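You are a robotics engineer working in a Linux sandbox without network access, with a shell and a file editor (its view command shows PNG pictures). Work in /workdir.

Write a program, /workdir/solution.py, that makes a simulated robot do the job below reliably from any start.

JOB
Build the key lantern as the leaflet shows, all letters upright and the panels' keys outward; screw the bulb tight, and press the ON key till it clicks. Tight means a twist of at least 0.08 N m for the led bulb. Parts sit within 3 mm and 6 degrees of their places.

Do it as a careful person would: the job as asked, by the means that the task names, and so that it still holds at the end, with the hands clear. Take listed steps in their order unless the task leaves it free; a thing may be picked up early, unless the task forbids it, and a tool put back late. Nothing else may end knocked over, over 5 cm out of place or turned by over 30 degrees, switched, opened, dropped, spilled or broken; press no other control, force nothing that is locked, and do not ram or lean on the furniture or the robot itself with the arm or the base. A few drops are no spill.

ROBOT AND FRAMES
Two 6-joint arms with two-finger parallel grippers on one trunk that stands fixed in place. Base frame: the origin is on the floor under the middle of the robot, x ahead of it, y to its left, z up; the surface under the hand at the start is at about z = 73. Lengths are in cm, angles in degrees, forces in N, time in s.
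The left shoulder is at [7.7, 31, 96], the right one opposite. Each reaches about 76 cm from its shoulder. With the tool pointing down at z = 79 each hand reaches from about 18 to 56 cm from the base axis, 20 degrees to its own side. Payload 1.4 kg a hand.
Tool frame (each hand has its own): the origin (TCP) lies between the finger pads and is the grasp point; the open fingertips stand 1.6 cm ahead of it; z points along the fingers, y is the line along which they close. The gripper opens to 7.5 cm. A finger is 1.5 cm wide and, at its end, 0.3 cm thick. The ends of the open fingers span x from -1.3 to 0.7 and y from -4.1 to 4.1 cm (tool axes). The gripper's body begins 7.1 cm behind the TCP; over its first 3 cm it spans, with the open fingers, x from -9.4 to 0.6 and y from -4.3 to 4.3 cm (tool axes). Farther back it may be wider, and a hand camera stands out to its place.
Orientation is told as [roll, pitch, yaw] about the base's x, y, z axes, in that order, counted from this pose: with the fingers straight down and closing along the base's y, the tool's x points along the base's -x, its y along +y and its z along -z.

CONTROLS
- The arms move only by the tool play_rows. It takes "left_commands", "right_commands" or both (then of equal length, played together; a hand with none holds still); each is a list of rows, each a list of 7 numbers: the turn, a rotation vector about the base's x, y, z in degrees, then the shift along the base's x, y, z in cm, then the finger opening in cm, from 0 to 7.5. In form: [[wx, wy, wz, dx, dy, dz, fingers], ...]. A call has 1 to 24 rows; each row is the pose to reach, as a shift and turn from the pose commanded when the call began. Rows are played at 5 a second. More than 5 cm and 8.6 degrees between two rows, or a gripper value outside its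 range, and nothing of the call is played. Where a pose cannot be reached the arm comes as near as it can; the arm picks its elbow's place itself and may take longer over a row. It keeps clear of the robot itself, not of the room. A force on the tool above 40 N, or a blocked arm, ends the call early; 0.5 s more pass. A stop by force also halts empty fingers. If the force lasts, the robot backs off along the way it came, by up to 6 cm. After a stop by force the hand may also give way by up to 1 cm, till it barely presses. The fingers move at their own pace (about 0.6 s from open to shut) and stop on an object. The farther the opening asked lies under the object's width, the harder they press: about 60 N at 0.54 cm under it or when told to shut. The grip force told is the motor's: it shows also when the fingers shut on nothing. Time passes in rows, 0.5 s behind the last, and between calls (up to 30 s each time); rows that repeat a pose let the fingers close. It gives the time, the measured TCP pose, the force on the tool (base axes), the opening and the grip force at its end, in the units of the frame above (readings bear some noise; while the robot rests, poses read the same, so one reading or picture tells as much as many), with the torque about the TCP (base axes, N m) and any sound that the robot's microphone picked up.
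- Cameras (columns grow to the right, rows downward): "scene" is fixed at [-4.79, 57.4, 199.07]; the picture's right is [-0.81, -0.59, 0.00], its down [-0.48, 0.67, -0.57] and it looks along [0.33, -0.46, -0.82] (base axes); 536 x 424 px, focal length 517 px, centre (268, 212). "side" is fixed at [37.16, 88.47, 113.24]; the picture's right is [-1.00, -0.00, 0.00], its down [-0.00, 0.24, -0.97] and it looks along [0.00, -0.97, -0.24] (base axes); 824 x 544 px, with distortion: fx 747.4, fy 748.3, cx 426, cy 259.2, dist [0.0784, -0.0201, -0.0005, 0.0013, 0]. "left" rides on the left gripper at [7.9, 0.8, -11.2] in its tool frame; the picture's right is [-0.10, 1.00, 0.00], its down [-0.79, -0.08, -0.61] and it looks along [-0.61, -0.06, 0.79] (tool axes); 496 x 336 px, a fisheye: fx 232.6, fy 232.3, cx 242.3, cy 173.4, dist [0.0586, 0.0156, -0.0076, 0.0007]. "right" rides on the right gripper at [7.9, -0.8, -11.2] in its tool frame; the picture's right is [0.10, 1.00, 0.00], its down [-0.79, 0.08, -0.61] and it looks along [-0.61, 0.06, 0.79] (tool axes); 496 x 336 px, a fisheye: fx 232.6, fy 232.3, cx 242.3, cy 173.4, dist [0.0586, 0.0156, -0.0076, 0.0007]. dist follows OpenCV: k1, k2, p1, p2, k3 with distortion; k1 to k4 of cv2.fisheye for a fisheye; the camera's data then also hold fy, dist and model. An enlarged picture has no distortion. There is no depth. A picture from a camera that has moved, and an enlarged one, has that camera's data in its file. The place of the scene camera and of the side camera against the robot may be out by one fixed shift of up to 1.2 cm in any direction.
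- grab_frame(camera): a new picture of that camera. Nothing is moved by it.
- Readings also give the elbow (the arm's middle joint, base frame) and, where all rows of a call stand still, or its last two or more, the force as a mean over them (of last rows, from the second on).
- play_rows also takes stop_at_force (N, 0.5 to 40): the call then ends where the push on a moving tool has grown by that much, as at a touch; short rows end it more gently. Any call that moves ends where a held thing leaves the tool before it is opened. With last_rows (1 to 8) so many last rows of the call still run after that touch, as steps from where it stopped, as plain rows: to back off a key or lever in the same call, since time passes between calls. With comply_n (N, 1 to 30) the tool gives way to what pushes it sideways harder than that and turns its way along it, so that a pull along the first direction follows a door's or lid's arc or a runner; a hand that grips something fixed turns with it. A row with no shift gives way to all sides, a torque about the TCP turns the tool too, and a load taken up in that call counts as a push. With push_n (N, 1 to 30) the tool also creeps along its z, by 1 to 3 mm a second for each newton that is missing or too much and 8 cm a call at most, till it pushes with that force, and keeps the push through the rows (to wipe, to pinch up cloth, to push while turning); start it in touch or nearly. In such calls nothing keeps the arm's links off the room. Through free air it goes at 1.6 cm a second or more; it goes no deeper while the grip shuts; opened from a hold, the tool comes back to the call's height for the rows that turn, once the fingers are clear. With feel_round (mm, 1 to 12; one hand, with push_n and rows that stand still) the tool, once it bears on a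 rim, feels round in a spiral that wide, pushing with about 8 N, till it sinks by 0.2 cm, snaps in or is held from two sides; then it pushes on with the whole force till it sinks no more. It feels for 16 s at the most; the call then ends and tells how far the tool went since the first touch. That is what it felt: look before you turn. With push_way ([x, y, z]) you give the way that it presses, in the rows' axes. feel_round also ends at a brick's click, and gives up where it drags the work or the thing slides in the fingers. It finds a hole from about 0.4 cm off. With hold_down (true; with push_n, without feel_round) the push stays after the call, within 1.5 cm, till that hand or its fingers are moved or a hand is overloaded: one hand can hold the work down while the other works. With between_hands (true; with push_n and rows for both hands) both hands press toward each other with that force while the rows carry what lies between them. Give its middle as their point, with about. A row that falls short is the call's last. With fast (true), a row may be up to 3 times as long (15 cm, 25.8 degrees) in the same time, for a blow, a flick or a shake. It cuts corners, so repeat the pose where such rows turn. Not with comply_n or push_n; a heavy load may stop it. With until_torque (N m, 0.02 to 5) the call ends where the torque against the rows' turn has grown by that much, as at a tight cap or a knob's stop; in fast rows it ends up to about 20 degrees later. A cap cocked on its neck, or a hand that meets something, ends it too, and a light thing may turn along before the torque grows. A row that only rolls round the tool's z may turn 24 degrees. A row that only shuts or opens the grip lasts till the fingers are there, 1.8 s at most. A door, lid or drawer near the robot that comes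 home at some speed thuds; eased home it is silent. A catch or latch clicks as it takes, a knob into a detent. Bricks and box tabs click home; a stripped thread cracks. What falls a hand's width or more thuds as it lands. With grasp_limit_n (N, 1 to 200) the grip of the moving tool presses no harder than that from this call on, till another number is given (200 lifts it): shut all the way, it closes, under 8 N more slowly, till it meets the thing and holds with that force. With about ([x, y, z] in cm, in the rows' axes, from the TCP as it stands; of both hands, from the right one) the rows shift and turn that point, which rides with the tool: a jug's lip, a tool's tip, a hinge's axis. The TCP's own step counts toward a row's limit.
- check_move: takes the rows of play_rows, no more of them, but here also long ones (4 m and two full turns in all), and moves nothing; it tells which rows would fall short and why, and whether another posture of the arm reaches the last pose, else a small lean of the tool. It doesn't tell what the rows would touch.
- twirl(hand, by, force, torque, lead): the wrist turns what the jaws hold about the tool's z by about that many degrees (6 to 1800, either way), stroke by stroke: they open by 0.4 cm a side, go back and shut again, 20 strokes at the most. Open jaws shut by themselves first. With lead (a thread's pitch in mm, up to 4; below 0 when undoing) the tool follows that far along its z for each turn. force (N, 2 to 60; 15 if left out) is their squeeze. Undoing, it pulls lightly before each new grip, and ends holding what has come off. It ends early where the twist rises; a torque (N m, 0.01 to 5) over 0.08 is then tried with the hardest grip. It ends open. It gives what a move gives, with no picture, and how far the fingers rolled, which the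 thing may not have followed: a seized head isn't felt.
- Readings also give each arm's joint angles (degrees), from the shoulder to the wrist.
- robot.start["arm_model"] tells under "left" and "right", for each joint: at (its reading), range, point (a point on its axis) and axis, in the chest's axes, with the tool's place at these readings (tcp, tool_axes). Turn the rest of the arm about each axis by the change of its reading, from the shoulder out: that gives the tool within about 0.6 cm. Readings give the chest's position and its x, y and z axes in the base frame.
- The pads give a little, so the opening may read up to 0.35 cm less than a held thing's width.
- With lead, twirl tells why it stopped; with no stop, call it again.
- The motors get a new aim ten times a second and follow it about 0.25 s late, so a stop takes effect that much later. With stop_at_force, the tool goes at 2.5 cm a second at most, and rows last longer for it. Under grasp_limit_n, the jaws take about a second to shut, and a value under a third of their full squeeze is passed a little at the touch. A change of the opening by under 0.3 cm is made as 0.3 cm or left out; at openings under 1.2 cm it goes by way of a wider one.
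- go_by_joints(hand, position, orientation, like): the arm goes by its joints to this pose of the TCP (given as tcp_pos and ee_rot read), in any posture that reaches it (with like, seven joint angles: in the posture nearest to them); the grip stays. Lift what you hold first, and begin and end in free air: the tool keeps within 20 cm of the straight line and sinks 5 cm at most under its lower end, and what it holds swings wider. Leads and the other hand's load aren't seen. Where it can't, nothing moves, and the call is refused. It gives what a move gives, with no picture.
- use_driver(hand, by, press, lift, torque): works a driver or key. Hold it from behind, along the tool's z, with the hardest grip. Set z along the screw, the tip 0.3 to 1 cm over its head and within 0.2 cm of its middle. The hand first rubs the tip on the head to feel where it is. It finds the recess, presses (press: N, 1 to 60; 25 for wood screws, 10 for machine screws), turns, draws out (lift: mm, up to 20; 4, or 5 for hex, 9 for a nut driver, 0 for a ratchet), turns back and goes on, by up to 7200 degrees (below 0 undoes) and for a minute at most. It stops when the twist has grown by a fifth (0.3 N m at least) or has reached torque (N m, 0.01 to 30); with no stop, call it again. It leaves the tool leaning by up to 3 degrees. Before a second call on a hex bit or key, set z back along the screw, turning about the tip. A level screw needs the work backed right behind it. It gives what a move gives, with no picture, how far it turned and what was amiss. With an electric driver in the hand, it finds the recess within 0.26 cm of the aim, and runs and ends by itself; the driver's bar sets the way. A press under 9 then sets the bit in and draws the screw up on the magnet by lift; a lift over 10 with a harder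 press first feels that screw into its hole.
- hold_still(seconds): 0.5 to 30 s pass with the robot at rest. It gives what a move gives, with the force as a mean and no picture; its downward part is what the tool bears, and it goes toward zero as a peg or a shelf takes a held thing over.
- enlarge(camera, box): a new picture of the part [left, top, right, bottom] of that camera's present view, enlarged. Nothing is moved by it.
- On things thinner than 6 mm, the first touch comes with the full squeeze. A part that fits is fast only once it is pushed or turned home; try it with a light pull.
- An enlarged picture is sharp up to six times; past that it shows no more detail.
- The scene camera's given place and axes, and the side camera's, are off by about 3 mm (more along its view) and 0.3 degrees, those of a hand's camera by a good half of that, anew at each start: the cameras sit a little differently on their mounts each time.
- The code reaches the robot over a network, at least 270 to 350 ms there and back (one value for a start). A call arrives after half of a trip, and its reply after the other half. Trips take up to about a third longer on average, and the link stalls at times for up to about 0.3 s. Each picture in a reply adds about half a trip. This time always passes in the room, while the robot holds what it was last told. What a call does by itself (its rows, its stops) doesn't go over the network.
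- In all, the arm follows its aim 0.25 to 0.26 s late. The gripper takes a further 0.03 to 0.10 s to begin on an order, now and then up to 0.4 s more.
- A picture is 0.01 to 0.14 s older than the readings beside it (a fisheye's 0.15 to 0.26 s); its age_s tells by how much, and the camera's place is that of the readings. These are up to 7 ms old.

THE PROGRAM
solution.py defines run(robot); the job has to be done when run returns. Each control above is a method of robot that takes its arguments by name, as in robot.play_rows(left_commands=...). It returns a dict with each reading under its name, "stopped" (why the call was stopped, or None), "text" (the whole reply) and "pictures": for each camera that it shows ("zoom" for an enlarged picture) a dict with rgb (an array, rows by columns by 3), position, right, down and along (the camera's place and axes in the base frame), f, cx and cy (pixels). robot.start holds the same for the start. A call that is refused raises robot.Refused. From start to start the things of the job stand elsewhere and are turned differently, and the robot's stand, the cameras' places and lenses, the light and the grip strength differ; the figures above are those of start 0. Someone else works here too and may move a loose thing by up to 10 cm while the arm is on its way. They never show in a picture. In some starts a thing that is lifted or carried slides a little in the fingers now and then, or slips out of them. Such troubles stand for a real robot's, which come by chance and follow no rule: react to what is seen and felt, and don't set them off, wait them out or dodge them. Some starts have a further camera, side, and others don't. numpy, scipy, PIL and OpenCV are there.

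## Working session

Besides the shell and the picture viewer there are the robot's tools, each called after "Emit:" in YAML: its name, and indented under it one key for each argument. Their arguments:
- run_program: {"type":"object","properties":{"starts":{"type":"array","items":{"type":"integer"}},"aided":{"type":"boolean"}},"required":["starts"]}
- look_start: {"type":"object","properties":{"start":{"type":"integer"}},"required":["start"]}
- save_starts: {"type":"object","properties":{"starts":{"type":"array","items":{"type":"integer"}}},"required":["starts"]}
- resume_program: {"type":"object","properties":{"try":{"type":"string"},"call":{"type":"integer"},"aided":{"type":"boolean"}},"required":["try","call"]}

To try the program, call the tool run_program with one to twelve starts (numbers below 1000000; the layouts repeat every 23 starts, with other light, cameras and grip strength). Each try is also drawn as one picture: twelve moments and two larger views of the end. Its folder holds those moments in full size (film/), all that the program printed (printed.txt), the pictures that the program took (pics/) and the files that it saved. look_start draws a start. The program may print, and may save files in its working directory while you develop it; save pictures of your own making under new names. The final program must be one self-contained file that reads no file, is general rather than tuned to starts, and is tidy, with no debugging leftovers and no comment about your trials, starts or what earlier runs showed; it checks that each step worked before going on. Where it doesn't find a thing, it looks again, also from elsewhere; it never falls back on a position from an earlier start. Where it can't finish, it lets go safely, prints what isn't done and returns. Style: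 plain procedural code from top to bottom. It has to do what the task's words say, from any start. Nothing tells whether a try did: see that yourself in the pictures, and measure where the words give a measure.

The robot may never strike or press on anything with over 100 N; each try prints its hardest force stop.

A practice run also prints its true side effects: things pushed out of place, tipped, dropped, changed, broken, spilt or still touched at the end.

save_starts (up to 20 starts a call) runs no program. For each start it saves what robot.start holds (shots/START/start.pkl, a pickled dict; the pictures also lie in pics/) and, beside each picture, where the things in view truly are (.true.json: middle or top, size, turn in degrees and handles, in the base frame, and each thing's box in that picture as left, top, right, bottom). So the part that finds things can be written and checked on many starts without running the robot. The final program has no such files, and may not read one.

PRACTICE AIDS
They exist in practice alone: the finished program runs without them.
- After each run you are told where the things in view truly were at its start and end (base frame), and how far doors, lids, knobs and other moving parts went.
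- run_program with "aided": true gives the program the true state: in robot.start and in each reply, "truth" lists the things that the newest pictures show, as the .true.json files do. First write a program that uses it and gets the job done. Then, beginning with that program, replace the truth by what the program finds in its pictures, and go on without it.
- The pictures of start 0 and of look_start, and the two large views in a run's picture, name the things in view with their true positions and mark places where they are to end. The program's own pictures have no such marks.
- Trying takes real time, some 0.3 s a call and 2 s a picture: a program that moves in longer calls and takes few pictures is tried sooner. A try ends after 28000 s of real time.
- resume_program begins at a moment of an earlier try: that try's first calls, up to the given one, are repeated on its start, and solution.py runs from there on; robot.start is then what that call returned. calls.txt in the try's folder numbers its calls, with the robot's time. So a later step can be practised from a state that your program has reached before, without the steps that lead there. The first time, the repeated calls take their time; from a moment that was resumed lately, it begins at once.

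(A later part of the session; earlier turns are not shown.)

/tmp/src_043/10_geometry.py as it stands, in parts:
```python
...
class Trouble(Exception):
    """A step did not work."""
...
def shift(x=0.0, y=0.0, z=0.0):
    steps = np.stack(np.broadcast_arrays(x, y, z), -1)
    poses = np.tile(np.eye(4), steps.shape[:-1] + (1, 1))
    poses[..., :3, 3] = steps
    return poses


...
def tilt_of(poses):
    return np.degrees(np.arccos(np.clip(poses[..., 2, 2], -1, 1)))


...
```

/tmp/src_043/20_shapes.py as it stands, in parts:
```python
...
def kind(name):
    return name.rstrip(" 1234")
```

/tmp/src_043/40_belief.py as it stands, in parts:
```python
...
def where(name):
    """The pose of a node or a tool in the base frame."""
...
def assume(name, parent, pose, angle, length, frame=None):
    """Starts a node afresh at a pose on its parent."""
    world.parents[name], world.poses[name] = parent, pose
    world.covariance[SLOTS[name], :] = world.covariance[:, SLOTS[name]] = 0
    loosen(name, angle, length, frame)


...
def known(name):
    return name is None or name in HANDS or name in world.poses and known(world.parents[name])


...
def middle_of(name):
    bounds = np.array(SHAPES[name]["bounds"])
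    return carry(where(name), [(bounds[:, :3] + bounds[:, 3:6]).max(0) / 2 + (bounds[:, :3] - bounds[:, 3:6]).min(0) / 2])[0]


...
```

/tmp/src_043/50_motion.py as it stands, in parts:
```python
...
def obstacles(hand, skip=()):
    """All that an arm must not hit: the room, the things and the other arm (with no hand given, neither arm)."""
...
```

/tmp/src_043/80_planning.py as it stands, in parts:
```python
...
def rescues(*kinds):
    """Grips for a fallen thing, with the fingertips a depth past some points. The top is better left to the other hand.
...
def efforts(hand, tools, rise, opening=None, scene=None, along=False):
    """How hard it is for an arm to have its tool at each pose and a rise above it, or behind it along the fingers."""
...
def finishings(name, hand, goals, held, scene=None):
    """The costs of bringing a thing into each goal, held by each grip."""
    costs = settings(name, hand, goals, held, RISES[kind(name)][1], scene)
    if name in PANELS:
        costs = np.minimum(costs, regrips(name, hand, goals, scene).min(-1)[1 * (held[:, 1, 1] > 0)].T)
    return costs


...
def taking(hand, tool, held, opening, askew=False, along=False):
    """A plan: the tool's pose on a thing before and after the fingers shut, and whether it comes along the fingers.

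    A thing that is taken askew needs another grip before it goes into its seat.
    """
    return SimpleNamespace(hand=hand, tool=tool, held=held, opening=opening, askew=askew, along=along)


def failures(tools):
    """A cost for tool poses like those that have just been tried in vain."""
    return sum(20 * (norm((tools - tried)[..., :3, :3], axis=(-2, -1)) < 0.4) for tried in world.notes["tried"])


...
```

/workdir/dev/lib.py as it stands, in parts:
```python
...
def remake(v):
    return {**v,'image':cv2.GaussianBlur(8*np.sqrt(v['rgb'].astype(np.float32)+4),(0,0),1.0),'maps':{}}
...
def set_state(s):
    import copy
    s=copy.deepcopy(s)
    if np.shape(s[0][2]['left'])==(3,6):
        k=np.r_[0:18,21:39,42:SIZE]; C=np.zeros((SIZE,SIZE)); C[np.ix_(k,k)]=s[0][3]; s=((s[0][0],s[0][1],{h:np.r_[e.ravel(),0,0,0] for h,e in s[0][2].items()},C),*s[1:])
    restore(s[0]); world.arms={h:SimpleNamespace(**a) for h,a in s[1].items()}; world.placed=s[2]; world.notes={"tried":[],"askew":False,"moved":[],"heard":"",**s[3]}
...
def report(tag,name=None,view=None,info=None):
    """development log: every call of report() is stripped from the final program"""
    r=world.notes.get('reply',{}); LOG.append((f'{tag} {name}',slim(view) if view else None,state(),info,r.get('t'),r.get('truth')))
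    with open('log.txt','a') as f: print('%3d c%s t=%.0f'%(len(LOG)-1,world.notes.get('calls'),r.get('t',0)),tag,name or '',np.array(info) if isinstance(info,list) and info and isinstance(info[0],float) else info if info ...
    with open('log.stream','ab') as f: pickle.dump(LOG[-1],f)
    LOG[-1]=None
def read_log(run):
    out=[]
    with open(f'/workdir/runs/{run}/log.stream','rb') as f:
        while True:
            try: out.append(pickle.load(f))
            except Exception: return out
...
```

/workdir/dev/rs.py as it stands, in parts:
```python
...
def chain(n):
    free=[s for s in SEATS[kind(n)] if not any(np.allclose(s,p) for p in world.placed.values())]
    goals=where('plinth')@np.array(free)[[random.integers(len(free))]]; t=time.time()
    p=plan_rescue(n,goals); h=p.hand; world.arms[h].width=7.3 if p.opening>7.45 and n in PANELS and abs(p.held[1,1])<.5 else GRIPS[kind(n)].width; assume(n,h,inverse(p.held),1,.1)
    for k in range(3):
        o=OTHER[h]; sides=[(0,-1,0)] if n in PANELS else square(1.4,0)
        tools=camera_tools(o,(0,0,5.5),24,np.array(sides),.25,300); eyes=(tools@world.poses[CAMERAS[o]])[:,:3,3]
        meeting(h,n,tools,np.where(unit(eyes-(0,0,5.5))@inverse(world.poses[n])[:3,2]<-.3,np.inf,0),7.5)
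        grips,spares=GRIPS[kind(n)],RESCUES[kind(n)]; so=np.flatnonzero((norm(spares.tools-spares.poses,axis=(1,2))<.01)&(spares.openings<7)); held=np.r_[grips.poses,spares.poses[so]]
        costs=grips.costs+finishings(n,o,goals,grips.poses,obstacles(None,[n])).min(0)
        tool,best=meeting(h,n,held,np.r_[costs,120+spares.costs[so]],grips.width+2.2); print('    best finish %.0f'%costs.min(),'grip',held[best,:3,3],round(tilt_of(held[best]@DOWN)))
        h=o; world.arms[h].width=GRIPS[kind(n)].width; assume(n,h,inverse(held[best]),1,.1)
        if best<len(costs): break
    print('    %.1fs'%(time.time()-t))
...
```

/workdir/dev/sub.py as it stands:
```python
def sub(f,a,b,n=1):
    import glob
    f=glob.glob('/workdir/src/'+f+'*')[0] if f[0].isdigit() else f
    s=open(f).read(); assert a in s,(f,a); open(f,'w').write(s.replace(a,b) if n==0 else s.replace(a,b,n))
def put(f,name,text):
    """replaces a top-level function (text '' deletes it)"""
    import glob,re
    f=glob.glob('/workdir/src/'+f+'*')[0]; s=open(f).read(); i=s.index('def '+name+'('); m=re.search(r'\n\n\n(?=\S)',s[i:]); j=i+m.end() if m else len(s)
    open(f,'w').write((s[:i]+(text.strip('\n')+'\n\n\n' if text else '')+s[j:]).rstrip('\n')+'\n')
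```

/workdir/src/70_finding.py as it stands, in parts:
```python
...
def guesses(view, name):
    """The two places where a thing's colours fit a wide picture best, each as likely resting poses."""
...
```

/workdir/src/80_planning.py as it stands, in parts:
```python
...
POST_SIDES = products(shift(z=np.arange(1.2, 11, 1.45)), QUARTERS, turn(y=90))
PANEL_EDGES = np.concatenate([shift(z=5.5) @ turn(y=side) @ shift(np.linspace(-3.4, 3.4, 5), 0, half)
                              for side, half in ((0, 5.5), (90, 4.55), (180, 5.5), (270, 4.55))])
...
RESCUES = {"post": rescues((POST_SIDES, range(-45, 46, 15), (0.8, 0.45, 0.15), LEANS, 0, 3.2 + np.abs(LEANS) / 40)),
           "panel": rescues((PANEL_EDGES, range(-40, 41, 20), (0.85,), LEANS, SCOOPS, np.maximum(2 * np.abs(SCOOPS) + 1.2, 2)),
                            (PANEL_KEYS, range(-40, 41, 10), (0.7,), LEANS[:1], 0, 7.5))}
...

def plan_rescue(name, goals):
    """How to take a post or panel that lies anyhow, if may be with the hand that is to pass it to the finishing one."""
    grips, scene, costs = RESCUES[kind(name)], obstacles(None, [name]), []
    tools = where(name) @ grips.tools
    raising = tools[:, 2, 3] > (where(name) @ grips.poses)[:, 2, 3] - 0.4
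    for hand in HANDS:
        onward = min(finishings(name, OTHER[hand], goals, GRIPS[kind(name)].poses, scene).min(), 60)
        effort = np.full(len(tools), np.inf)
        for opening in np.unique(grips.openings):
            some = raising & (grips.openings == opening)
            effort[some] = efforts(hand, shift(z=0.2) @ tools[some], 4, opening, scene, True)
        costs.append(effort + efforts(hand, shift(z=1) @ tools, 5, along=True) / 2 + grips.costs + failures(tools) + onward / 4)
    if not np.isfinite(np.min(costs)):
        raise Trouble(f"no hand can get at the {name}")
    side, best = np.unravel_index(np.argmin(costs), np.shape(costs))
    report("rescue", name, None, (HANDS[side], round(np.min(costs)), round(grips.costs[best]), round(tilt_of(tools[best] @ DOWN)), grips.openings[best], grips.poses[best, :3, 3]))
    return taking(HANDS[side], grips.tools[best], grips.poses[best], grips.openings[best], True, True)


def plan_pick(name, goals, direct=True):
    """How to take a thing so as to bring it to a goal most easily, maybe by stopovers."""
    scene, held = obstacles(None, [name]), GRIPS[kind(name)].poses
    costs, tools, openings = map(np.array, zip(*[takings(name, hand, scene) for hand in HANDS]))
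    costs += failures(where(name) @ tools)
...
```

```bash
cd /workdir/dev; cat > /tmp/e.py <<'EOF'
from sub import *
put('80','plan_rescue','''
def plan_rescue(name, goals):
    """How to take a post or panel that lies anyhow, if may be with the hand that is to pass it to the finishing one.

    Where it lies close by other things, a finger may brush past them.
    """
    grips, (frames, sizes) = RESCUES[kind(name)], obstacles(None, [name])
    tools = where(name) @ grips.tools
    raising = tools[:, 2, 3] > (where(name) @ grips.poses)[:, 2, 3] - 0.4
    onward = [min(finishings(name, OTHER[hand], goals, GRIPS[kind(name)].poses, (frames, sizes)).min(), 60) / 4 for hand in HANDS]
    drawing = [efforts(hand, shift(z=1) @ tools, 5, along=True) / 2 for hand in HANDS]
    for brush in (0, 0.25, 0.5):
        costs, scene = np.full((2, len(tools)), np.inf), (frames, sizes - (brush, brush, 0, 0))
        for (side, hand), opening in itertools.product(enumerate(HANDS), np.unique(grips.openings)):
            some = raising & (grips.openings == opening)
            costs[side, some] = efforts(hand, shift(z=0.2) @ tools[some], 4, opening, scene, True) + onward[side]
        costs += drawing + grips.costs + failures(tools)
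        side, best = np.unravel_index(costs.argmin(), costs.shape)
        if np.isfinite(costs.min()):
            report("rescue", name, None, (HANDS[side], brush, round(np.min(costs)), round(grips.costs[best]), round(tilt_of(tools[best] @ DOWN)), grips.openings[best], grips.poses[best, :3, 3]))
            return taking(HANDS[side], grips.tools[best], grips.poses[best], grips.openings[best], True, True)
    raise Trouble(f"no hand can get at the {name}")
''')
sub('80','np.linspace(-3.4, 3.4, 5)','np.linspace(-3.8, 3.8, 9)')
sub('80','rescues((PANEL_EDGES, range(-40, 41, 20)','rescues((PANEL_EDGES, range(-50, 51, 10)')
EOF
PYTHONPATH=. python3 /tmp/e.py; time python3 rs.py "043_start410:330:panel 1" "043_start411:309:panel 2" "043_start400:199:post 1" "043_start400:206:post 1" "043_start403:237:post 4"
```

```text
043_start410:330:panel 1
    no hand can get at the panel 1
043_start411:309:panel 2
    rescue ('left', 0, 131, 53, 68, np.float64(7.5), array([ 2.85,  0.  , 11.89]))
    meeting [13.19  0.09  9.76 30.48  6.5  92.09]
    meeting [138.13 123.24   4.38  29.06   6.    95.38]
    best finish 7 grip [-5.3  0.   1.7] 90
    meeting [22.51  0.15  9.03 31.25 -1.9  99.28]
    meeting [33.97 17.6   3.59 44.75  6.36 98.35]
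    best finish 8 grip [-0.25  0.   10.44] 25
    2.7s
043_start400:199:post 1
    rescue ('right', 0.5, 42, 14, 10, np.float64(3.45), array([0.  , 1.15, 1.2 ]))
    meeting [ 16.29   1.15   5.93  41.34 -14.38  96.72]
    meeting [22.35  4.06  6.75 29.71  1.95 95.26]
    best finish 3 grip [-0.03  0.   10.  ] 6
    2.3s
043_start400:206:post 1
    no hand can get at the post 1
043_start403:237:post 4
    rescue ('left', 0.25, 66, 29, 1, np.float64(3.2), array([-0. , -0.8,  9.9]))
    meeting [12.81  0.14  9.04 34.75 11.09 90.21]
    meeting [144.32 120.46   7.31  29.57  11.96  93.68]
    best finish 3 grip [-0.8  0.   1.2] 90
    meeting [ 16.67   0.1    9.64  29.96 -14.    92.72]
    meeting [26.59  6.35  6.77 30.47  8.35 94.52]
    best finish 2 grip [-0.   -0.15  9.96] 30
    2.8s
real	0m9.589s
user	0m7.186s
sys	0m2.725s
```

```bash
cd /workdir/dev; cat > z.py <<'EOF'
from lib import *
import lib,glob
lib.report=lambda *a,**k:None
# the finder for the panel board on survey views, with and without the lemon cluster
for r in sorted(glob.glob('/workdir/runs/043*')):
    r=os.path.basename(r); L=read_log(r); k=next(i for i,e in enumerate(L) if e[0].startswith('SURVEYED')); set_state(L[k][2]); true={n:middle_of(n) for n in ('panel board','tube','bulb')}
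    out=[]
    for i in range(k):
        e=L[i]
        if e[0].startswith('wide'):
            for n in true:
                res=[]
                for lemon in (((9,9,9),(.01,.01,.01)),((-0.12,-0.13,0.2),(0.05,0.08,0.15))):
                    COLOURS['lemon']=lemon; set_state(e[2])
                    if known(n): continue
                    G=guesses(remake(e[1]),n); ok=0
                    for j,p in enumerate(G):
                        assume(n,None,p[0],1,1)
                        if norm(middle_of(n)-true[n])<4 and not ok: ok=j+1
                    res.append(ok)
                if any(res): out.append((n[:2],*res))
    print(r,out)
EOF
time python3 z.py
```

```text
043_start400 [('pa', 1, 1), ('bu', 0, 1), ('pa', 1, 1), ('tu', 0, 2), ('tu', 1, 1), ('bu', 1, 1), ('tu', 1, 1), ('bu', 1, 1), ('tu', 1, 1), ('bu', 1, 1)]
043_start401 [('pa', 1, 1), ('tu', 0, 1), ('bu', 1, 1), ('pa', 1, 1), ('bu', 1, 1), ('tu', 1, 1)]
043_start402 [('pa', 1, 1), ('tu', 1, 1), ('bu', 1, 1)]
043_start403 [('pa', 1, 1), ('tu', 1, 1), ('bu', 1, 1)]
043_start404 [('pa', 1, 1), ('tu', 1, 1), ('bu', 1, 1)]
043_start405 [('pa', 1, 1), ('tu', 1, 1), ('bu', 1, 1), ('pa', 0, 1), ('tu', 1, 1), ('bu', 1, 1)]
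043_start406 [('pa', 1, 1), ('bu', 1, 1), ('tu', 1, 1)]
043_start407 [('pa', 1, 1), ('tu', 1, 1), ('bu', 0, 1), ('bu', 1, 1)]
043_start408 [('pa', 1, 1), ('bu', 2, 1), ('tu', 1, 1)]
043_start409 [('pa', 1, 1), ('tu', 1, 1), ('bu', 1, 1), ('pa', 1, 0), ('tu', 1, 1), ('bu', 1, 1)]
043_start410 [('pa', 0, 1), ('tu', 1, 1), ('bu', 1, 1)]
043_start411 [('pa', 0, 1), ('bu', 1, 1), ('tu', 1, 1)]
real	1m26.868s
user	1m25.219s
sys	0m1.872s
```

```bash
cd /workdir; cat >> drops.txt <<'EOF'
412 panel 1
413 post 2
414 panel 3
415 post 4
416 panel 2
417 frame
418 roof
419 panel 4
420 post 1
421 tube
EOF
cp dev/main.py solution.py; python3 dev/build.py /tmp/s.py; cp -r src /tmp/src_044
```

```text
unused in show {'evidence'}
undefined set() lines 2433 long 19
```

Emit:
run_program:
  starts: [412,413,414,415,416,417,418,419,420,421,422,428]
  aided: true

```text
start 412: the program ran to its end; ended at 821 s after 412 calls; force stops 0; side effects: lantern panel0 is still touched; picture: runs/044_start412/film.png
truly, at the start (base frame, cm): lantern plinth middle [43.9, 4.9, 75.7], turned -87.0 degrees; frosted tube middle [33.9, 22.7, 77.9], turned 34.0 degrees; corner post middle [49.4, -18.6, 81.1], turned 90.0 degrees; corner post middle [49.4, -24.2, 81.1], turned 0.0 degrees; corner post middle [49.4, -29.8, 81.1], turned 90.0 degrees; corner post middle [49.5, -35.4, 81.1], turned -180.0 degrees; cream key panel middle [32.4, 35.7, 79.4], turned -97.0 degrees; red key panel middle [37.7, 35.0, 79.4], turned -97.0 degrees; cream key panel middle [48.5, 33.7, 79.4], turned -97.0 degrees; red key panel middle [43.1, 34.4, 79.4], turned -97.0 degrees; top frame middle [37.7, -16.1, 74.5], turned -148.0 degrees; lantern roof middle [28.2, -39.7, 75.5], turned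 18.0 degrees; led bulb middle [49.8, 23.9, 75.3], turned -141.0 degrees; red keycap middle [47.8, -42.7, 73.7], turned 146.0 degrees; post board middle [40.7, -27.1, 74.5], turned -90.0 degrees; panel board middle [40.5, 29.7, 74.9], turned -97.0 degrees
truly, at the end (base frame, cm): lantern plinth middle [33.0, 4.9, 75.7], turned -86.0 degrees; frosted tube middle [34.5, 5.0, 80.2], turned -90.0 degrees; corner post middle [39.2, 10.4, 81.3], turned -175.0 degrees; corner post middle [30.0, -0.4, 81.3], turned 4.0 degrees; corner post middle [39.9, 0.4, 81.3], turned 94.0 degrees; corner post middle [29.2, 9.6, 81.3], turned -86.0 degrees; cream key panel middle [20.4, 48.6, 97.2], turned 50.0 degrees; red key panel middle [37.7, 35.0, 79.4], turned -97.0 degrees; cream key panel middle [48.5, 33.7, 79.4], turned -97.0 degrees; red key panel middle [43.1, 34.4, 79.4], turned -97.0 degrees; top frame middle [37.7, -16.1, 74.5], turned -148.0 degrees; lantern roof middle [28.2, -39.7, 75.5], turned 18.0 degrees; led bulb middle [34.6, 5.0, 79.9], turned 67.0 degrees; red keycap middle [26.1, 4.3, 77.4], turned -86.0 degrees; panel board middle [40.5, 29.7, 74.9], turned -97.0 degrees; post board middle [40.7, -27.1, 74.5], turned -90.0 degrees
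the hands cannot meet at the panel 1
cpu 96 placed 7

start 413: the program ran to its end; ended at 1359 s after 667 calls; force stops 0; side effects: none; picture: runs/044_start413/film.png
truly, at the start (base frame, cm): lantern plinth middle [50.0, -8.9, 75.7], turned 134.0 degrees; frosted tube middle [59.3, 8.7, 77.9], turned 65.0 degrees; corner post middle [60.8, -30.7, 81.1], turned 87.0 degrees; corner post middle [60.6, -36.3, 81.1], turned -3.0 degrees; corner post middle [60.3, -41.9, 81.1], turned 87.0 degrees; corner post middle [60.0, -47.4, 81.1], turned 177.0 degrees; cream key panel middle [44.2, 28.5, 79.4], turned -100.0 degrees; red key panel middle [49.5, 27.6, 79.4], turned -100.0 degrees; cream key panel middle [60.2, 25.6, 79.4], turned -100.0 degrees; red key panel middle [54.9, 26.6, 79.4], turned -100.0 degrees; top frame middle [49.8, -31.6, 74.5], turned -77.0 degrees; lantern roof middle [39.8, -48.6, 75.5], turned -146.0 degrees; led bulb middle [47.6, 15.8, 75.3], turned -165.0 degrees; red keycap middle [54.4, -43.0, 74.6], turned -106.0 degrees; panel board middle [52.0, 22.0, 74.9], turned -100.0 degrees; post board middle [51.7, -38.7, 74.5], turned -93.0 degrees
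truly, at the end (base frame, cm): lantern plinth middle [42.8, 2.6, 75.7], turned 83.0 degrees; frosted tube middle [41.2, 2.8, 80.2], turned 15.0 degrees; corner post middle [45.5, -2.8, 81.4], turned 83.0 degrees; corner post middle [35.6, -1.6, 81.4], turned -7.0 degrees; corner post middle [46.8, 7.1, 81.4], turned 173.0 degrees; corner post middle [36.8, 8.4, 81.3], turned -97.0 degrees; cream key panel middle [35.7, 3.5, 81.7], turned -97.0 degrees; red key panel middle [40.5, -2.7, 81.7], turned -7.0 degrees; cream key panel middle [46.7, 2.1, 81.7], turned 83.0 degrees; red key panel middle [41.8, 8.3, 81.7], turned 173.0 degrees; top frame middle [41.2, 2.8, 88.0], turned -7.0 degrees; lantern roof middle [41.2, 2.8, 89.6], turned -97.0 degrees; led bulb middle [41.2, 2.8, 79.9], turned -152.0 degrees; red keycap middle [49.6, 1.7, 77.4], turned 83.0 degrees; post board middle [51.7, -38.7, 74.5], turned -93.0 degrees
cpu 136 placed 13

start 414: the program ran to its end; ended at 1494 s after 747 calls; force stops 0; side effects: none; picture: runs/044_start414/film.png
truly, at the start (base frame, cm): lantern plinth middle [46.4, -10.2, 75.7], turned -80.0 degrees; frosted tube middle [57.2, 3.9, 77.9], turned 136.0 degrees; corner post middle [61.0, -36.8, 81.1], turned 82.0 degrees; corner post middle [60.2, -42.3, 81.1], turned -8.0 degrees; corner post middle [59.4, -47.9, 81.1], turned 82.0 degrees; corner post middle [58.6, -53.4, 81.1], turned 172.0 degrees; cream key panel middle [40.1, 20.3, 79.4], turned -92.0 degrees; red key panel middle [45.5, 20.1, 79.4], turned -92.0 degrees; cream key panel middle [56.3, 19.7, 79.4], turned -92.0 degrees; red key panel middle [50.9, 19.9, 79.4], turned -92.0 degrees; top frame middle [44.1, -36.0,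 74.5], turned 111.0 degrees; lantern roof middle [43.6, -55.0, 75.5], turned -84.0 degrees; led bulb middle [40.6, 3.5, 75.2], turned -79.0 degrees; red keycap middle [60.5, -33.1, 74.6], turned 11.0 degrees; panel board middle [48.7, 15.0, 74.9], turned -92.0 degrees; post board middle [51.2, -43.9, 74.5], turned -98.0 degrees
truly, at the end (base frame, cm): lantern plinth middle [41.4, -9.1, 75.7], turned 83.0 degrees; frosted tube middle [39.8, -8.9, 80.2], turned 132.0 degrees; corner post middle [44.1, -14.4, 81.3], turned 83.0 degrees; corner post middle [34.2, -13.1, 81.3], turned -7.0 degrees; corner post middle [45.4, -4.5, 81.3], turned 173.0 degrees; corner post middle [35.5, -3.2, 81.3], turned -97.0 degrees; cream key panel middle [45.3, -9.5, 81.7], turned 83.0 degrees; red key panel middle [39.1, -14.3, 81.7], turned -7.0 degrees; cream key panel middle [34.3, -8.1, 81.7], turned -97.0 degrees; red key panel middle [40.5, -3.4, 81.7], turned 173.0 degrees; top frame middle [39.8, -8.8, 88.0], turned 173.0 degrees; lantern roof middle [39.7, -8.8, 89.5], turned 172.0 degrees; led bulb middle [39.8, -8.8, 79.9], turned -100.0 degrees; red keycap middle [48.2, -9.9, 77.4], turned 83.0 degrees; post board middle [51.2, -43.9, 74.5], turned -98.0 degrees
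cpu 151 placed 13

start 415: the program ran to its end; ended at 1659 s after 832 calls; force stops 0; side effects: none; picture: runs/044_start415/film.png
truly, at the start (base frame, cm): lantern plinth middle [47.7, -7.4, 75.7], turned -85.0 degrees; frosted tube middle [54.3, 3.5, 77.1], turned 62.0 degrees; corner post middle [60.9, -29.0, 81.1], turned 96.0 degrees; corner post middle [61.4, -34.6, 81.1], turned 6.0 degrees; corner post middle [62.0, -40.2, 81.1], turned 96.0 degrees; corner post middle [62.6, -45.7, 81.1], turned -174.0 degrees; cream key panel middle [43.0, 26.1, 79.4], turned -88.0 degrees; red key panel middle [48.4, 26.3, 79.4], turned -88.0 degrees; cream key panel middle [59.2, 26.7, 79.4], turned -88.0 degrees; red key panel middle [53.8, 26.5, 79.4], turned -88.0 degrees; top frame middle [51.3, -26.9, 74.5], turned 11.0 degrees; lantern roof middle [41.9, -52.4, 75.4], turned 42.0 degrees; led bulb middle [34.4, 35.2, 74.4], turned -140.0 degrees; red keycap middle [36.8, -31.7, 73.7], turned 35.0 degrees; post board middle [53.1, -38.3, 74.5], turned -84.0 degrees; panel board middle [52.0, 21.4, 74.9], turned -88.0 degrees
truly, at the end (base frame, cm): lantern plinth middle [40.7, -9.3, 75.7], turned 5.0 degrees; frosted tube middle [40.6, -7.8, 80.2], turned -107.0 degrees; corner post middle [46.0, -12.3, 81.3], turned 95.0 degrees; corner post middle [36.0, -13.1, 81.4], turned 5.0 degrees; corner post middle [45.2, -2.3, 81.3], turned -175.0 degrees; corner post middle [35.2, -3.1, 81.3], turned -85.0 degrees; cream key panel middle [40.1, -2.3, 81.7], turned -175.0 degrees; red key panel middle [35.1, -8.1, 81.7], turned -85.0 degrees; cream key panel middle [41.0, -13.2, 81.7], turned 5.0 degrees; red key panel middle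 [46.1, -7.2, 81.7], turned 95.0 degrees; top frame middle [40.6, -7.7, 88.0], turned 95.0 degrees; lantern roof middle [40.5, -7.7, 89.6], turned -175.0 degrees; led bulb middle [40.6, -7.7, 79.9], turned 24.0 degrees; red keycap middle [41.3, -16.2, 77.4], turned 5.0 degrees; post board middle [53.1, -38.3, 74.5], turned -84.0 degrees
cpu 175 placed 13

start 416: the program ran to its end; ended at 1504 s after 780 calls; force stops 0; side effects: none; picture: runs/044_start416/film.png
truly, at the start (base frame, cm): lantern plinth middle [45.6, -2.5, 75.7], turned -110.0 degrees; frosted tube middle [55.8, 22.0, 77.9], turned -18.0 degrees; corner post middle [53.5, -20.6, 81.1], turned 90.0 degrees; corner post middle [53.5, -26.2, 81.1], turned 0.0 degrees; corner post middle [53.5, -31.8, 81.1], turned 90.0 degrees; corner post middle [53.5, -37.4, 81.1], turned 180.0 degrees; cream key panel middle [36.2, 34.1, 79.4], turned -95.0 degrees; red key panel middle [41.6, 33.6, 79.4], turned -95.0 degrees; cream key panel middle [52.3, 32.6, 79.4], turned -95.0 degrees; red key panel middle [46.9, 33.1, 79.4], turned -95.0 degrees; top frame middle [40.8, -23.8, 74.5], turned -90.0 degrees; lantern roof middle [31.7, -36.9, 75.4], turned -172.0 degrees; led bulb middle [25.4, 28.4, 74.4], turned 40.0 degrees; red keycap middle [58.2, -41.2, 73.9], turned -9.0 degrees; post board middle [44.8, -29.0, 74.5], turned -90.0 degrees; panel board middle [44.5, 28.3, 74.9], turned -95.0 degrees
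truly, at the end (base frame, cm): lantern plinth middle [33.9, 1.4, 75.7], turned 168.0 degrees; frosted tube middle [33.5, -0.1, 80.2], turned -6.0 degrees; corner post middle [39.4, 3.7, 81.3], turned 168.0 degrees; corner post middle [27.5, -4.0, 81.3], turned -12.0 degrees; corner post middle [37.3, -6.1, 81.3], turned 78.0 degrees; corner post middle [29.7, 5.8, 81.3], turned -102.0 degrees; cream key panel middle [34.7, 5.2, 81.7], turned 168.0 degrees; red key panel middle [38.9, -1.3, 81.7], turned 78.0 degrees; cream key panel middle [32.3, -5.5, 81.7], turned -12.0 degrees; red key panel middle [28.1, 1.0, 81.7], turned -103.0 degrees; top frame middle [33.5, -0.2, 88.0], turned -102.0 degrees; lantern roof middle [33.4, -0.2, 89.5], turned -12.0 degrees; led bulb middle [33.5, -0.2, 79.9], turned -100.0 degrees; red keycap middle [35.3, 8.1, 77.4], turned 168.0 degrees; panel board middle [44.5, 28.3, 74.9], turned -95.0 degrees; post board middle [44.8, -29.0, 74.5], turned -90.0 degrees
cpu 163 placed 13

start 417: the program ran to its end; ended at 1235 s after 630 calls; force stops 0; side effects: none; picture: runs/044_start417/film.png
truly, at the start (base frame, cm): lantern plinth middle [48.5, -8.2, 75.7], turned 17.0 degrees; frosted tube middle [46.5, 11.3, 77.9], turned -24.0 degrees; corner post middle [56.1, -35.9, 81.1], turned 84.0 degrees; corner post middle [55.5, -41.4, 81.1], turned -6.0 degrees; corner post middle [54.9, -47.0, 81.1], turned 84.0 degrees; corner post middle [54.3, -52.6, 81.1], turned 174.0 degrees; cream key panel middle [37.6, 22.0, 79.4], turned -91.0 degrees; red key panel middle [43.0, 21.9, 79.4], turned -91.0 degrees; cream key panel middle [53.8, 21.7, 79.4], turned -91.0 degrees; red key panel middle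 [48.4, 21.8, 79.4], turned -91.0 degrees; top frame middle [42.0, -32.3, 74.5], turned 45.0 degrees; lantern roof middle [35.1, -53.0, 75.5], turned 9.0 degrees; led bulb middle [56.1, 36.9, 74.4], turned -99.0 degrees; red keycap middle [57.6, -32.5, 74.6], turned -23.0 degrees; post board middle [46.5, -43.3, 74.5], turned -96.0 degrees; panel board middle [46.3, 16.8, 74.9], turned -91.0 degrees
truly, at the end (base frame, cm): lantern plinth middle [39.3, -6.0, 75.7], turned 1.0 degrees; frosted tube middle [39.4, -4.4, 80.2], turned -2.0 degrees; corner post middle [44.4, -9.4, 81.3], turned 90.0 degrees; corner post middle [34.4, -9.5, 81.3], turned 1.0 degrees; corner post middle [44.3, 0.6, 81.3], turned -179.0 degrees; corner post middle [34.3, 0.5, 81.3], turned -89.0 degrees; cream key panel middle [39.2, 1.1, 81.7], turned -179.0 degrees; red key panel middle [33.8, -4.4, 81.7], turned -89.0 degrees; cream key panel middle [39.3, -9.9, 81.7], turned 1.0 degrees; red key panel middle [44.8, -4.3, 81.7], turned 91.0 degrees; top frame middle [39.3, -4.4, 88.0], turned 91.0 degrees; lantern roof middle [39.3, -4.5, 89.5], turned 1.0 degrees; led bulb middle [39.3, -4.4, 79.9], turned 90.0 degrees; red keycap middle [39.4, -12.9, 77.4], turned 1.0 degrees; post board middle [46.5, -43.3, 74.5], turned -96.0 degrees
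cpu 122 placed 13

start 418: the program ran to its end; ended at 1243 s after 632 calls; force stops 0; side effects: none; picture: runs/044_start418/film.png
truly, at the start (base frame, cm): lantern plinth middle [49.7, 2.5, 75.7], turned -128.0 degrees; frosted tube middle [55.3, 23.6, 77.9], turned -146.0 degrees; corner post middle [53.5, -20.6, 81.1], turned 90.0 degrees; corner post middle [53.5, -26.2, 81.1], turned 0.0 degrees; corner post middle [53.5, -31.8, 81.1], turned 90.0 degrees; corner post middle [53.5, -37.4, 81.1], turned 180.0 degrees; cream key panel middle [36.0, 33.0, 79.4], turned -90.0 degrees; red key panel middle [41.4, 33.0, 79.4], turned -90.0 degrees; cream key panel middle [52.2, 33.0, 79.4], turned -90.0 degrees; red key panel middle [46.8, 33.0, 79.4], turned -90.0 degrees; top frame middle [33.7, -18.7, 74.3], turned -20.0 degrees; lantern roof middle [31.0, -39.4, 75.3], turned 52.0 degrees; led bulb middle [30.7, 42.0, 74.4], turned 127.0 degrees; red keycap middle [57.2, -42.5, 74.0], turned -65.0 degrees; panel board middle [44.8, 28.0, 74.9], turned -90.0 degrees; post board middle [44.8, -29.0, 74.5], turned -90.0 degrees
truly, at the end (base frame, cm): lantern plinth middle [36.4, 4.3, 75.7], turned -90.0 degrees; frosted tube middle [38.0, 4.4, 80.2], turned -175.0 degrees; corner post middle [43.0, 9.4, 81.3], turned 180.0 degrees; corner post middle [33.0, -0.7, 81.3], turned 0.0 degrees; corner post middle [43.0, -0.7, 81.3], turned 92.0 degrees; corner post middle [33.0, 9.4, 81.3], turned -90.0 degrees; cream key panel middle [32.5, 4.4, 81.7], turned -90.0 degrees; red key panel middle [38.0, 9.9, 81.7], turned -180.0 degrees; cream key panel middle [43.5, 4.3, 81.7], turned 90.0 degrees; red key panel middle [37.9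, -1.2, 81.7], turned 0.0 degrees; top frame middle [38.0, 4.4, 88.0], turned 0.0 degrees; lantern roof middle [38.0, 4.4, 89.6], turned 90.0 degrees; led bulb middle [38.0, 4.3, 79.9], turned -53.0 degrees; red keycap middle [29.5, 4.3, 77.4], turned -90.0 degrees; panel board middle [44.8, 28.0, 74.9], turned -90.0 degrees; post board middle [44.8, -29.0, 74.5], turned -90.0 degrees
cpu 127 placed 13

start 419: the program ran to its end; ended at 2029 s after 982 calls; force stops 0; side effects: none; picture: runs/044_start419/film.png
truly, at the start (base frame, cm): lantern plinth middle [52.7, -10.7, 75.7], turned -149.0 degrees; frosted tube middle [64.3, 7.4, 77.2], turned 39.0 degrees; corner post middle [58.1, -34.0, 81.1], turned 86.0 degrees; corner post middle [57.6, -39.6, 81.1], turned -4.0 degrees; corner post middle [57.2, -45.2, 81.1], turned 86.0 degrees; corner post middle [56.8, -50.8, 81.1], turned 176.0 degrees; cream key panel middle [40.3, 24.4, 79.4], turned -96.0 degrees; red key panel middle [45.7, 23.8, 79.4], turned -96.0 degrees; cream key panel middle [56.4, 22.6, 79.4], turned -96.0 degrees; red key panel middle [51.1, 23.2, 79.4], turned -96.0 degrees; top frame middle [48.3, -34.9, 74.5], turned -100.0 degrees; lantern roof middle [38.3, -52.0, 75.5], turned -32.0 degrees; led bulb middle [35.6, 5.2, 74.4], turned -68.0 degrees; red keycap middle [50.1, -52.0, 74.6], turned 7.0 degrees; panel board middle [48.5, 18.4, 74.9], turned -96.0 degrees; post board middle [48.7, -41.7, 74.5], turned -94.0 degrees
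truly, at the end (base frame, cm): lantern plinth middle [41.4, -4.4, 75.7], turned 94.0 degrees; frosted tube middle [39.8, -4.5, 80.2], turned 29.0 degrees; corner post middle [45.1, -9.1, 81.3], turned 94.0 degrees; corner post middle [35.1, -9.8, 81.3], turned 4.0 degrees; corner post middle [44.4, 0.9, 81.3], turned -176.0 degrees; corner post middle [34.5, 0.2, 81.3], turned -86.0 degrees; cream key panel middle [45.3, -4.0, 81.7], turned 94.0 degrees; red key panel middle [39.4, 1.0, 81.7], turned -176.0 degrees; cream key panel middle [14.4, -6.9, 9.3], turned -116.0 degrees; red key panel middle [40.2, -10.0, 81.7], turned 4.0 degrees; top frame middle [48.3, -34.9, 74.5], turned -100.0 degrees; lantern roof middle [38.3, -52.0, 75.5], turned -32.0 degrees; led bulb middle [39.8, -4.5, 79.9], turned 146.0 degrees; red keycap middle [48.3, -3.9, 77.4], turned 95.0 degrees; post board middle [48.7, -41.7, 74.5], turned -94.0 degrees
cannot find the panel 4
cpu 281 placed 10

start 420: the program ran to its end; ended at 1253 s after 650 calls; force stops 0; side effects: none; picture: runs/044_start420/film.png
truly, at the start (base frame, cm): lantern plinth middle [49.2, -10.3, 75.7], turned -41.0 degrees; frosted tube middle [59.4, 4.7, 75.4], turned 0.0 degrees; corner post middle [62.4, -34.9, 81.1], turned 79.0 degrees; corner post middle [61.3, -40.3, 81.1], turned -11.0 degrees; corner post middle [60.3, -45.8, 81.1], turned 79.0 degrees; corner post middle [59.2, -51.3, 81.1], turned 169.0 degrees; cream key panel middle [42.7, 27.2, 79.4], turned -89.0 degrees; red key panel middle [48.1, 27.3, 79.4], turned -89.0 degrees; cream key panel middle [58.9, 27.5, 79.4], turned -89.0 degrees; red key panel middle [53.5, 27.4, 79.4], turned -89.0 degrees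; top frame middle [49.3, -35.5, 74.5], turned -101.0 degrees; lantern roof middle [43.9, -47.7, 75.5], turned -101.0 degrees; led bulb middle [48.7, 6.6, 74.4], turned -35.0 degrees; red keycap middle [50.0, -50.5, 74.6], turned 168.0 degrees; post board middle [52.3, -41.4, 74.5], turned -101.0 degrees; panel board middle [51.5, 22.4, 74.9], turned -89.0 degrees
truly, at the end (base frame, cm): lantern plinth middle [43.1, -4.3, 75.7], turned 86.0 degrees; frosted tube middle [41.5, -4.3, 80.2], turned 111.0 degrees; corner post middle [46.2, -9.6, 81.3], turned 86.0 degrees; corner post middle [36.2, -8.9, 81.3], turned -4.0 degrees; corner post middle [46.8, 0.5, 81.3], turned 176.0 degrees; corner post middle [36.8, 1.1, 81.4], turned -94.0 degrees; cream key panel middle [47.0, -4.5, 81.7], turned 87.0 degrees; red key panel middle [41.9, 1.3, 81.7], turned 176.0 degrees; cream key panel middle [36.0, -3.9, 81.7], turned -94.0 degrees; red key panel middle [41.1, -9.7, 81.7], turned -4.0 degrees; top frame middle [41.5, -4.2, 88.0], turned -4.0 degrees; lantern roof middle [41.5, -4.3, 89.6], turned -94.0 degrees; led bulb middle [41.5, -4.2, 79.9], turned 160.0 degrees; red keycap middle [50.0, -4.8, 77.4], turned 85.0 degrees; post board middle [52.3, -41.4, 74.5], turned -101.0 degrees
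cpu 126 placed 13

start 421: the program ran to its end; ended at 1175 s after 612 calls; force stops 0; side effects: none; picture: runs/044_start421/film.png
truly, at the start (base frame, cm): lantern plinth middle [48.8, -5.9, 75.7], turned -76.0 degrees; frosted tube middle [47.6, 17.8, 77.9], turned -85.0 degrees; corner post middle [54.3, -23.7, 81.1], turned 85.0 degrees; corner post middle [53.8, -29.3, 81.1], turned -5.0 degrees; corner post middle [53.3, -34.8, 81.1], turned 85.0 degrees; corner post middle [52.8, -40.4, 81.1], turned 175.0 degrees; cream key panel middle [39.3, 36.6, 79.4], turned -100.0 degrees; red key panel middle [44.6, 35.7, 79.4], turned -100.0 degrees; cream key panel middle [55.3, 33.8, 79.4], turned -100.0 degrees; red key panel middle [50.0, 34.8, 79.4], turned -100.0 degrees; top frame middle [41.4, -28.8, 74.5], turned 88.0 degrees; lantern roof middle [37.1, -42.1, 75.5], turned -35.0 degrees; led bulb middle [60.1, 16.7, 74.4], turned -86.0 degrees; red keycap middle [58.4, -22.4, 74.2], turned -54.0 degrees; panel board middle [47.1, 30.2, 74.9], turned -100.0 degrees; post board middle [44.9, -31.3, 74.5], turned -95.0 degrees
truly, at the end (base frame, cm): lantern plinth middle [37.9, 2.5, 75.7], turned 78.0 degrees; frosted tube middle [36.3, 2.9, 80.2], turned 164.0 degrees; corner post middle [42.3, 6.8, 81.3], turned 168.0 degrees; corner post middle [30.4, -1.0, 81.3], turned -12.0 degrees; corner post middle [40.2, -3.1, 81.3], turned 77.0 degrees; corner post middle [32.5, 8.8, 81.3], turned -102.0 degrees; cream key panel middle [41.7, 1.8, 81.7], turned 78.0 degrees; red key panel middle [37.5, 8.3, 81.7], turned 168.0 degrees; cream key panel middle [30.9, 4.0, 81.7], turned -102.0 degrees; red key panel middle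 [35.2, -2.5, 81.7], turned -12.0 degrees; top frame middle [36.3, 2.8, 88.0], turned 78.0 degrees; lantern roof middle [36.3, 2.8, 89.5], turned -12.0 degrees; led bulb middle [36.3, 2.9, 79.9], turned -4.0 degrees; red keycap middle [44.6, 1.1, 77.4], turned 79.0 degrees; panel board middle [47.1, 30.2, 74.9], turned -100.0 degrees; post board middle [44.9, -31.3, 74.5], turned -95.0 degrees
cpu 120 placed 13

start 422: the program ran to its end; ended at 1550 s after 773 calls; force stops 0; side effects: none; picture: runs/044_start422/film.png
truly, at the start (base frame, cm): lantern plinth middle [48.3, -6.4, 75.7], turned 145.0 degrees; frosted tube middle [62.4, 12.7, 77.9], turned 115.0 degrees; corner post middle [61.3, -31.2, 81.1], turned 78.0 degrees; corner post middle [60.1, -36.7, 81.1], turned -12.0 degrees; corner post middle [58.9, -42.2, 81.1], turned 78.0 degrees; corner post middle [57.7, -47.6, 81.1], turned 168.0 degrees; cream key panel middle [41.9, 25.9, 79.4], turned -84.0 degrees; red key panel middle [47.2, 26.4, 79.4], turned -84.0 degrees; cream key panel middle [58.0, 27.5, 79.4], turned -84.0 degrees; red key panel middle [52.6, 26.9, 79.4], turned -84.0 degrees; top frame middle [45.5, -27.7, 74.5], turned 21.0 degrees; lantern roof middle [38.6, -41.2, 75.5], turned 174.0 degrees; led bulb middle [41.8, 16.9, 75.3], turned -147.0 degrees; red keycap middle [46.6, -44.6, 74.6], turned -135.0 degrees; panel board middle [51.1, 21.7, 74.9], turned -84.0 degrees; post board middle [51.0, -37.6, 74.5], turned -102.0 degrees
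truly, at the end (base frame, cm): lantern plinth middle [40.3, -2.0, 75.7], turned 178.0 degrees; frosted tube middle [40.3, -3.6, 80.2], turned 112.0 degrees; corner post middle [45.5, 1.3, 81.3], turned 178.0 degrees; corner post middle [35.1, -8.4, 81.3], turned -1.0 degrees; corner post middle [45.2, -8.7, 81.3], turned 87.0 degrees; corner post middle [35.4, 1.6, 81.3], turned -92.0 degrees; cream key panel middle [40.5, 1.9, 81.7], turned 178.0 degrees; red key panel middle [45.8, -3.7, 81.7], turned 88.0 degrees; cream key panel middle [40.1, -9.0, 81.7], turned -2.0 degrees; red key panel middle [34.8, -3.4, 81.7], turned -92.0 degrees; top frame middle [40.3, -3.6, 88.0], turned 88.0 degrees; lantern roof middle [40.2, -3.6, 89.6], turned -92.0 degrees; led bulb middle [40.3, -3.6, 79.9], turned 114.0 degrees; red keycap middle [40.5, 4.9, 77.4], turned 178.0 degrees; post board middle [51.0, -37.6, 74.5], turned -102.0 degrees
cpu 160 placed 13

start 428: the program ran to its end; ended at 1472 s after 712 calls; force stops 0; side effects: none; picture: runs/044_start428/film.png
truly, at the start (base frame, cm): lantern plinth middle [48.7, -2.9, 75.7], turned 13.0 degrees; frosted tube middle [43.3, 17.3, 77.9], turned 105.0 degrees; corner post middle [53.5, -20.6, 81.1], turned 90.0 degrees; corner post middle [53.5, -26.2, 81.1], turned 0.0 degrees; corner post middle [53.5, -31.8, 81.1], turned 90.0 degrees; corner post middle [53.5, -37.4, 81.1], turned 180.0 degrees; cream key panel middle [35.7, 29.1, 79.4], turned -91.0 degrees; red key panel middle [41.1, 29.0, 79.4], turned -91.0 degrees; cream key panel middle [51.9, 28.7, 79.4], turned -91.0 degrees; red key panel middle [46.5, 28.8, 79.4], turned -91.0 degrees; top frame middle [35.2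, -26.5, 74.5], turned 47.0 degrees; lantern roof middle [34.0, -42.8, 75.3], turned 91.0 degrees; led bulb middle [31.6, 18.0, 75.0], turned -161.0 degrees; red keycap middle [59.3, -20.5, 73.9], turned 96.0 degrees; post board middle [44.8, -29.0, 74.5], turned -90.0 degrees; panel board middle [44.4, 23.9, 74.9], turned -91.0 degrees
truly, at the end (base frame, cm): lantern plinth middle [37.4, -3.1, 75.7], turned -4.0 degrees; frosted tube middle [37.5, -1.5, 80.2], turned 61.0 degrees; corner post middle [42.2, -6.9, 81.4], turned 86.0 degrees; corner post middle [32.2, -6.2, 81.4], turned -4.0 degrees; corner post middle [42.8, 3.1, 81.3], turned 176.0 degrees; corner post middle [32.8, 3.8, 81.4], turned -94.0 degrees; cream key panel middle [37.1, -7.0, 81.7], turned -4.0 degrees; red key panel middle [32.0, -1.1, 81.7], turned -94.0 degrees; cream key panel middle [37.8, 4.0, 81.7], turned 176.0 degrees; red key panel middle [43.0, -1.9, 81.7], turned 86.0 degrees; top frame middle [37.5, -1.5, 88.0], turned 176.0 degrees; lantern roof middle [37.6, -1.5, 89.6], turned 176.0 degrees; led bulb middle [37.5, -1.5, 79.9], turned -178.0 degrees; red keycap middle [37.0, -10.0, 77.4], turned -3.0 degrees; post board middle [40.3, -30.2, 74.5], turned -84.0 degrees; panel board middle [44.4, 23.9, 74.9], turned -91.0 degrees
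cpu 201 placed 13
```

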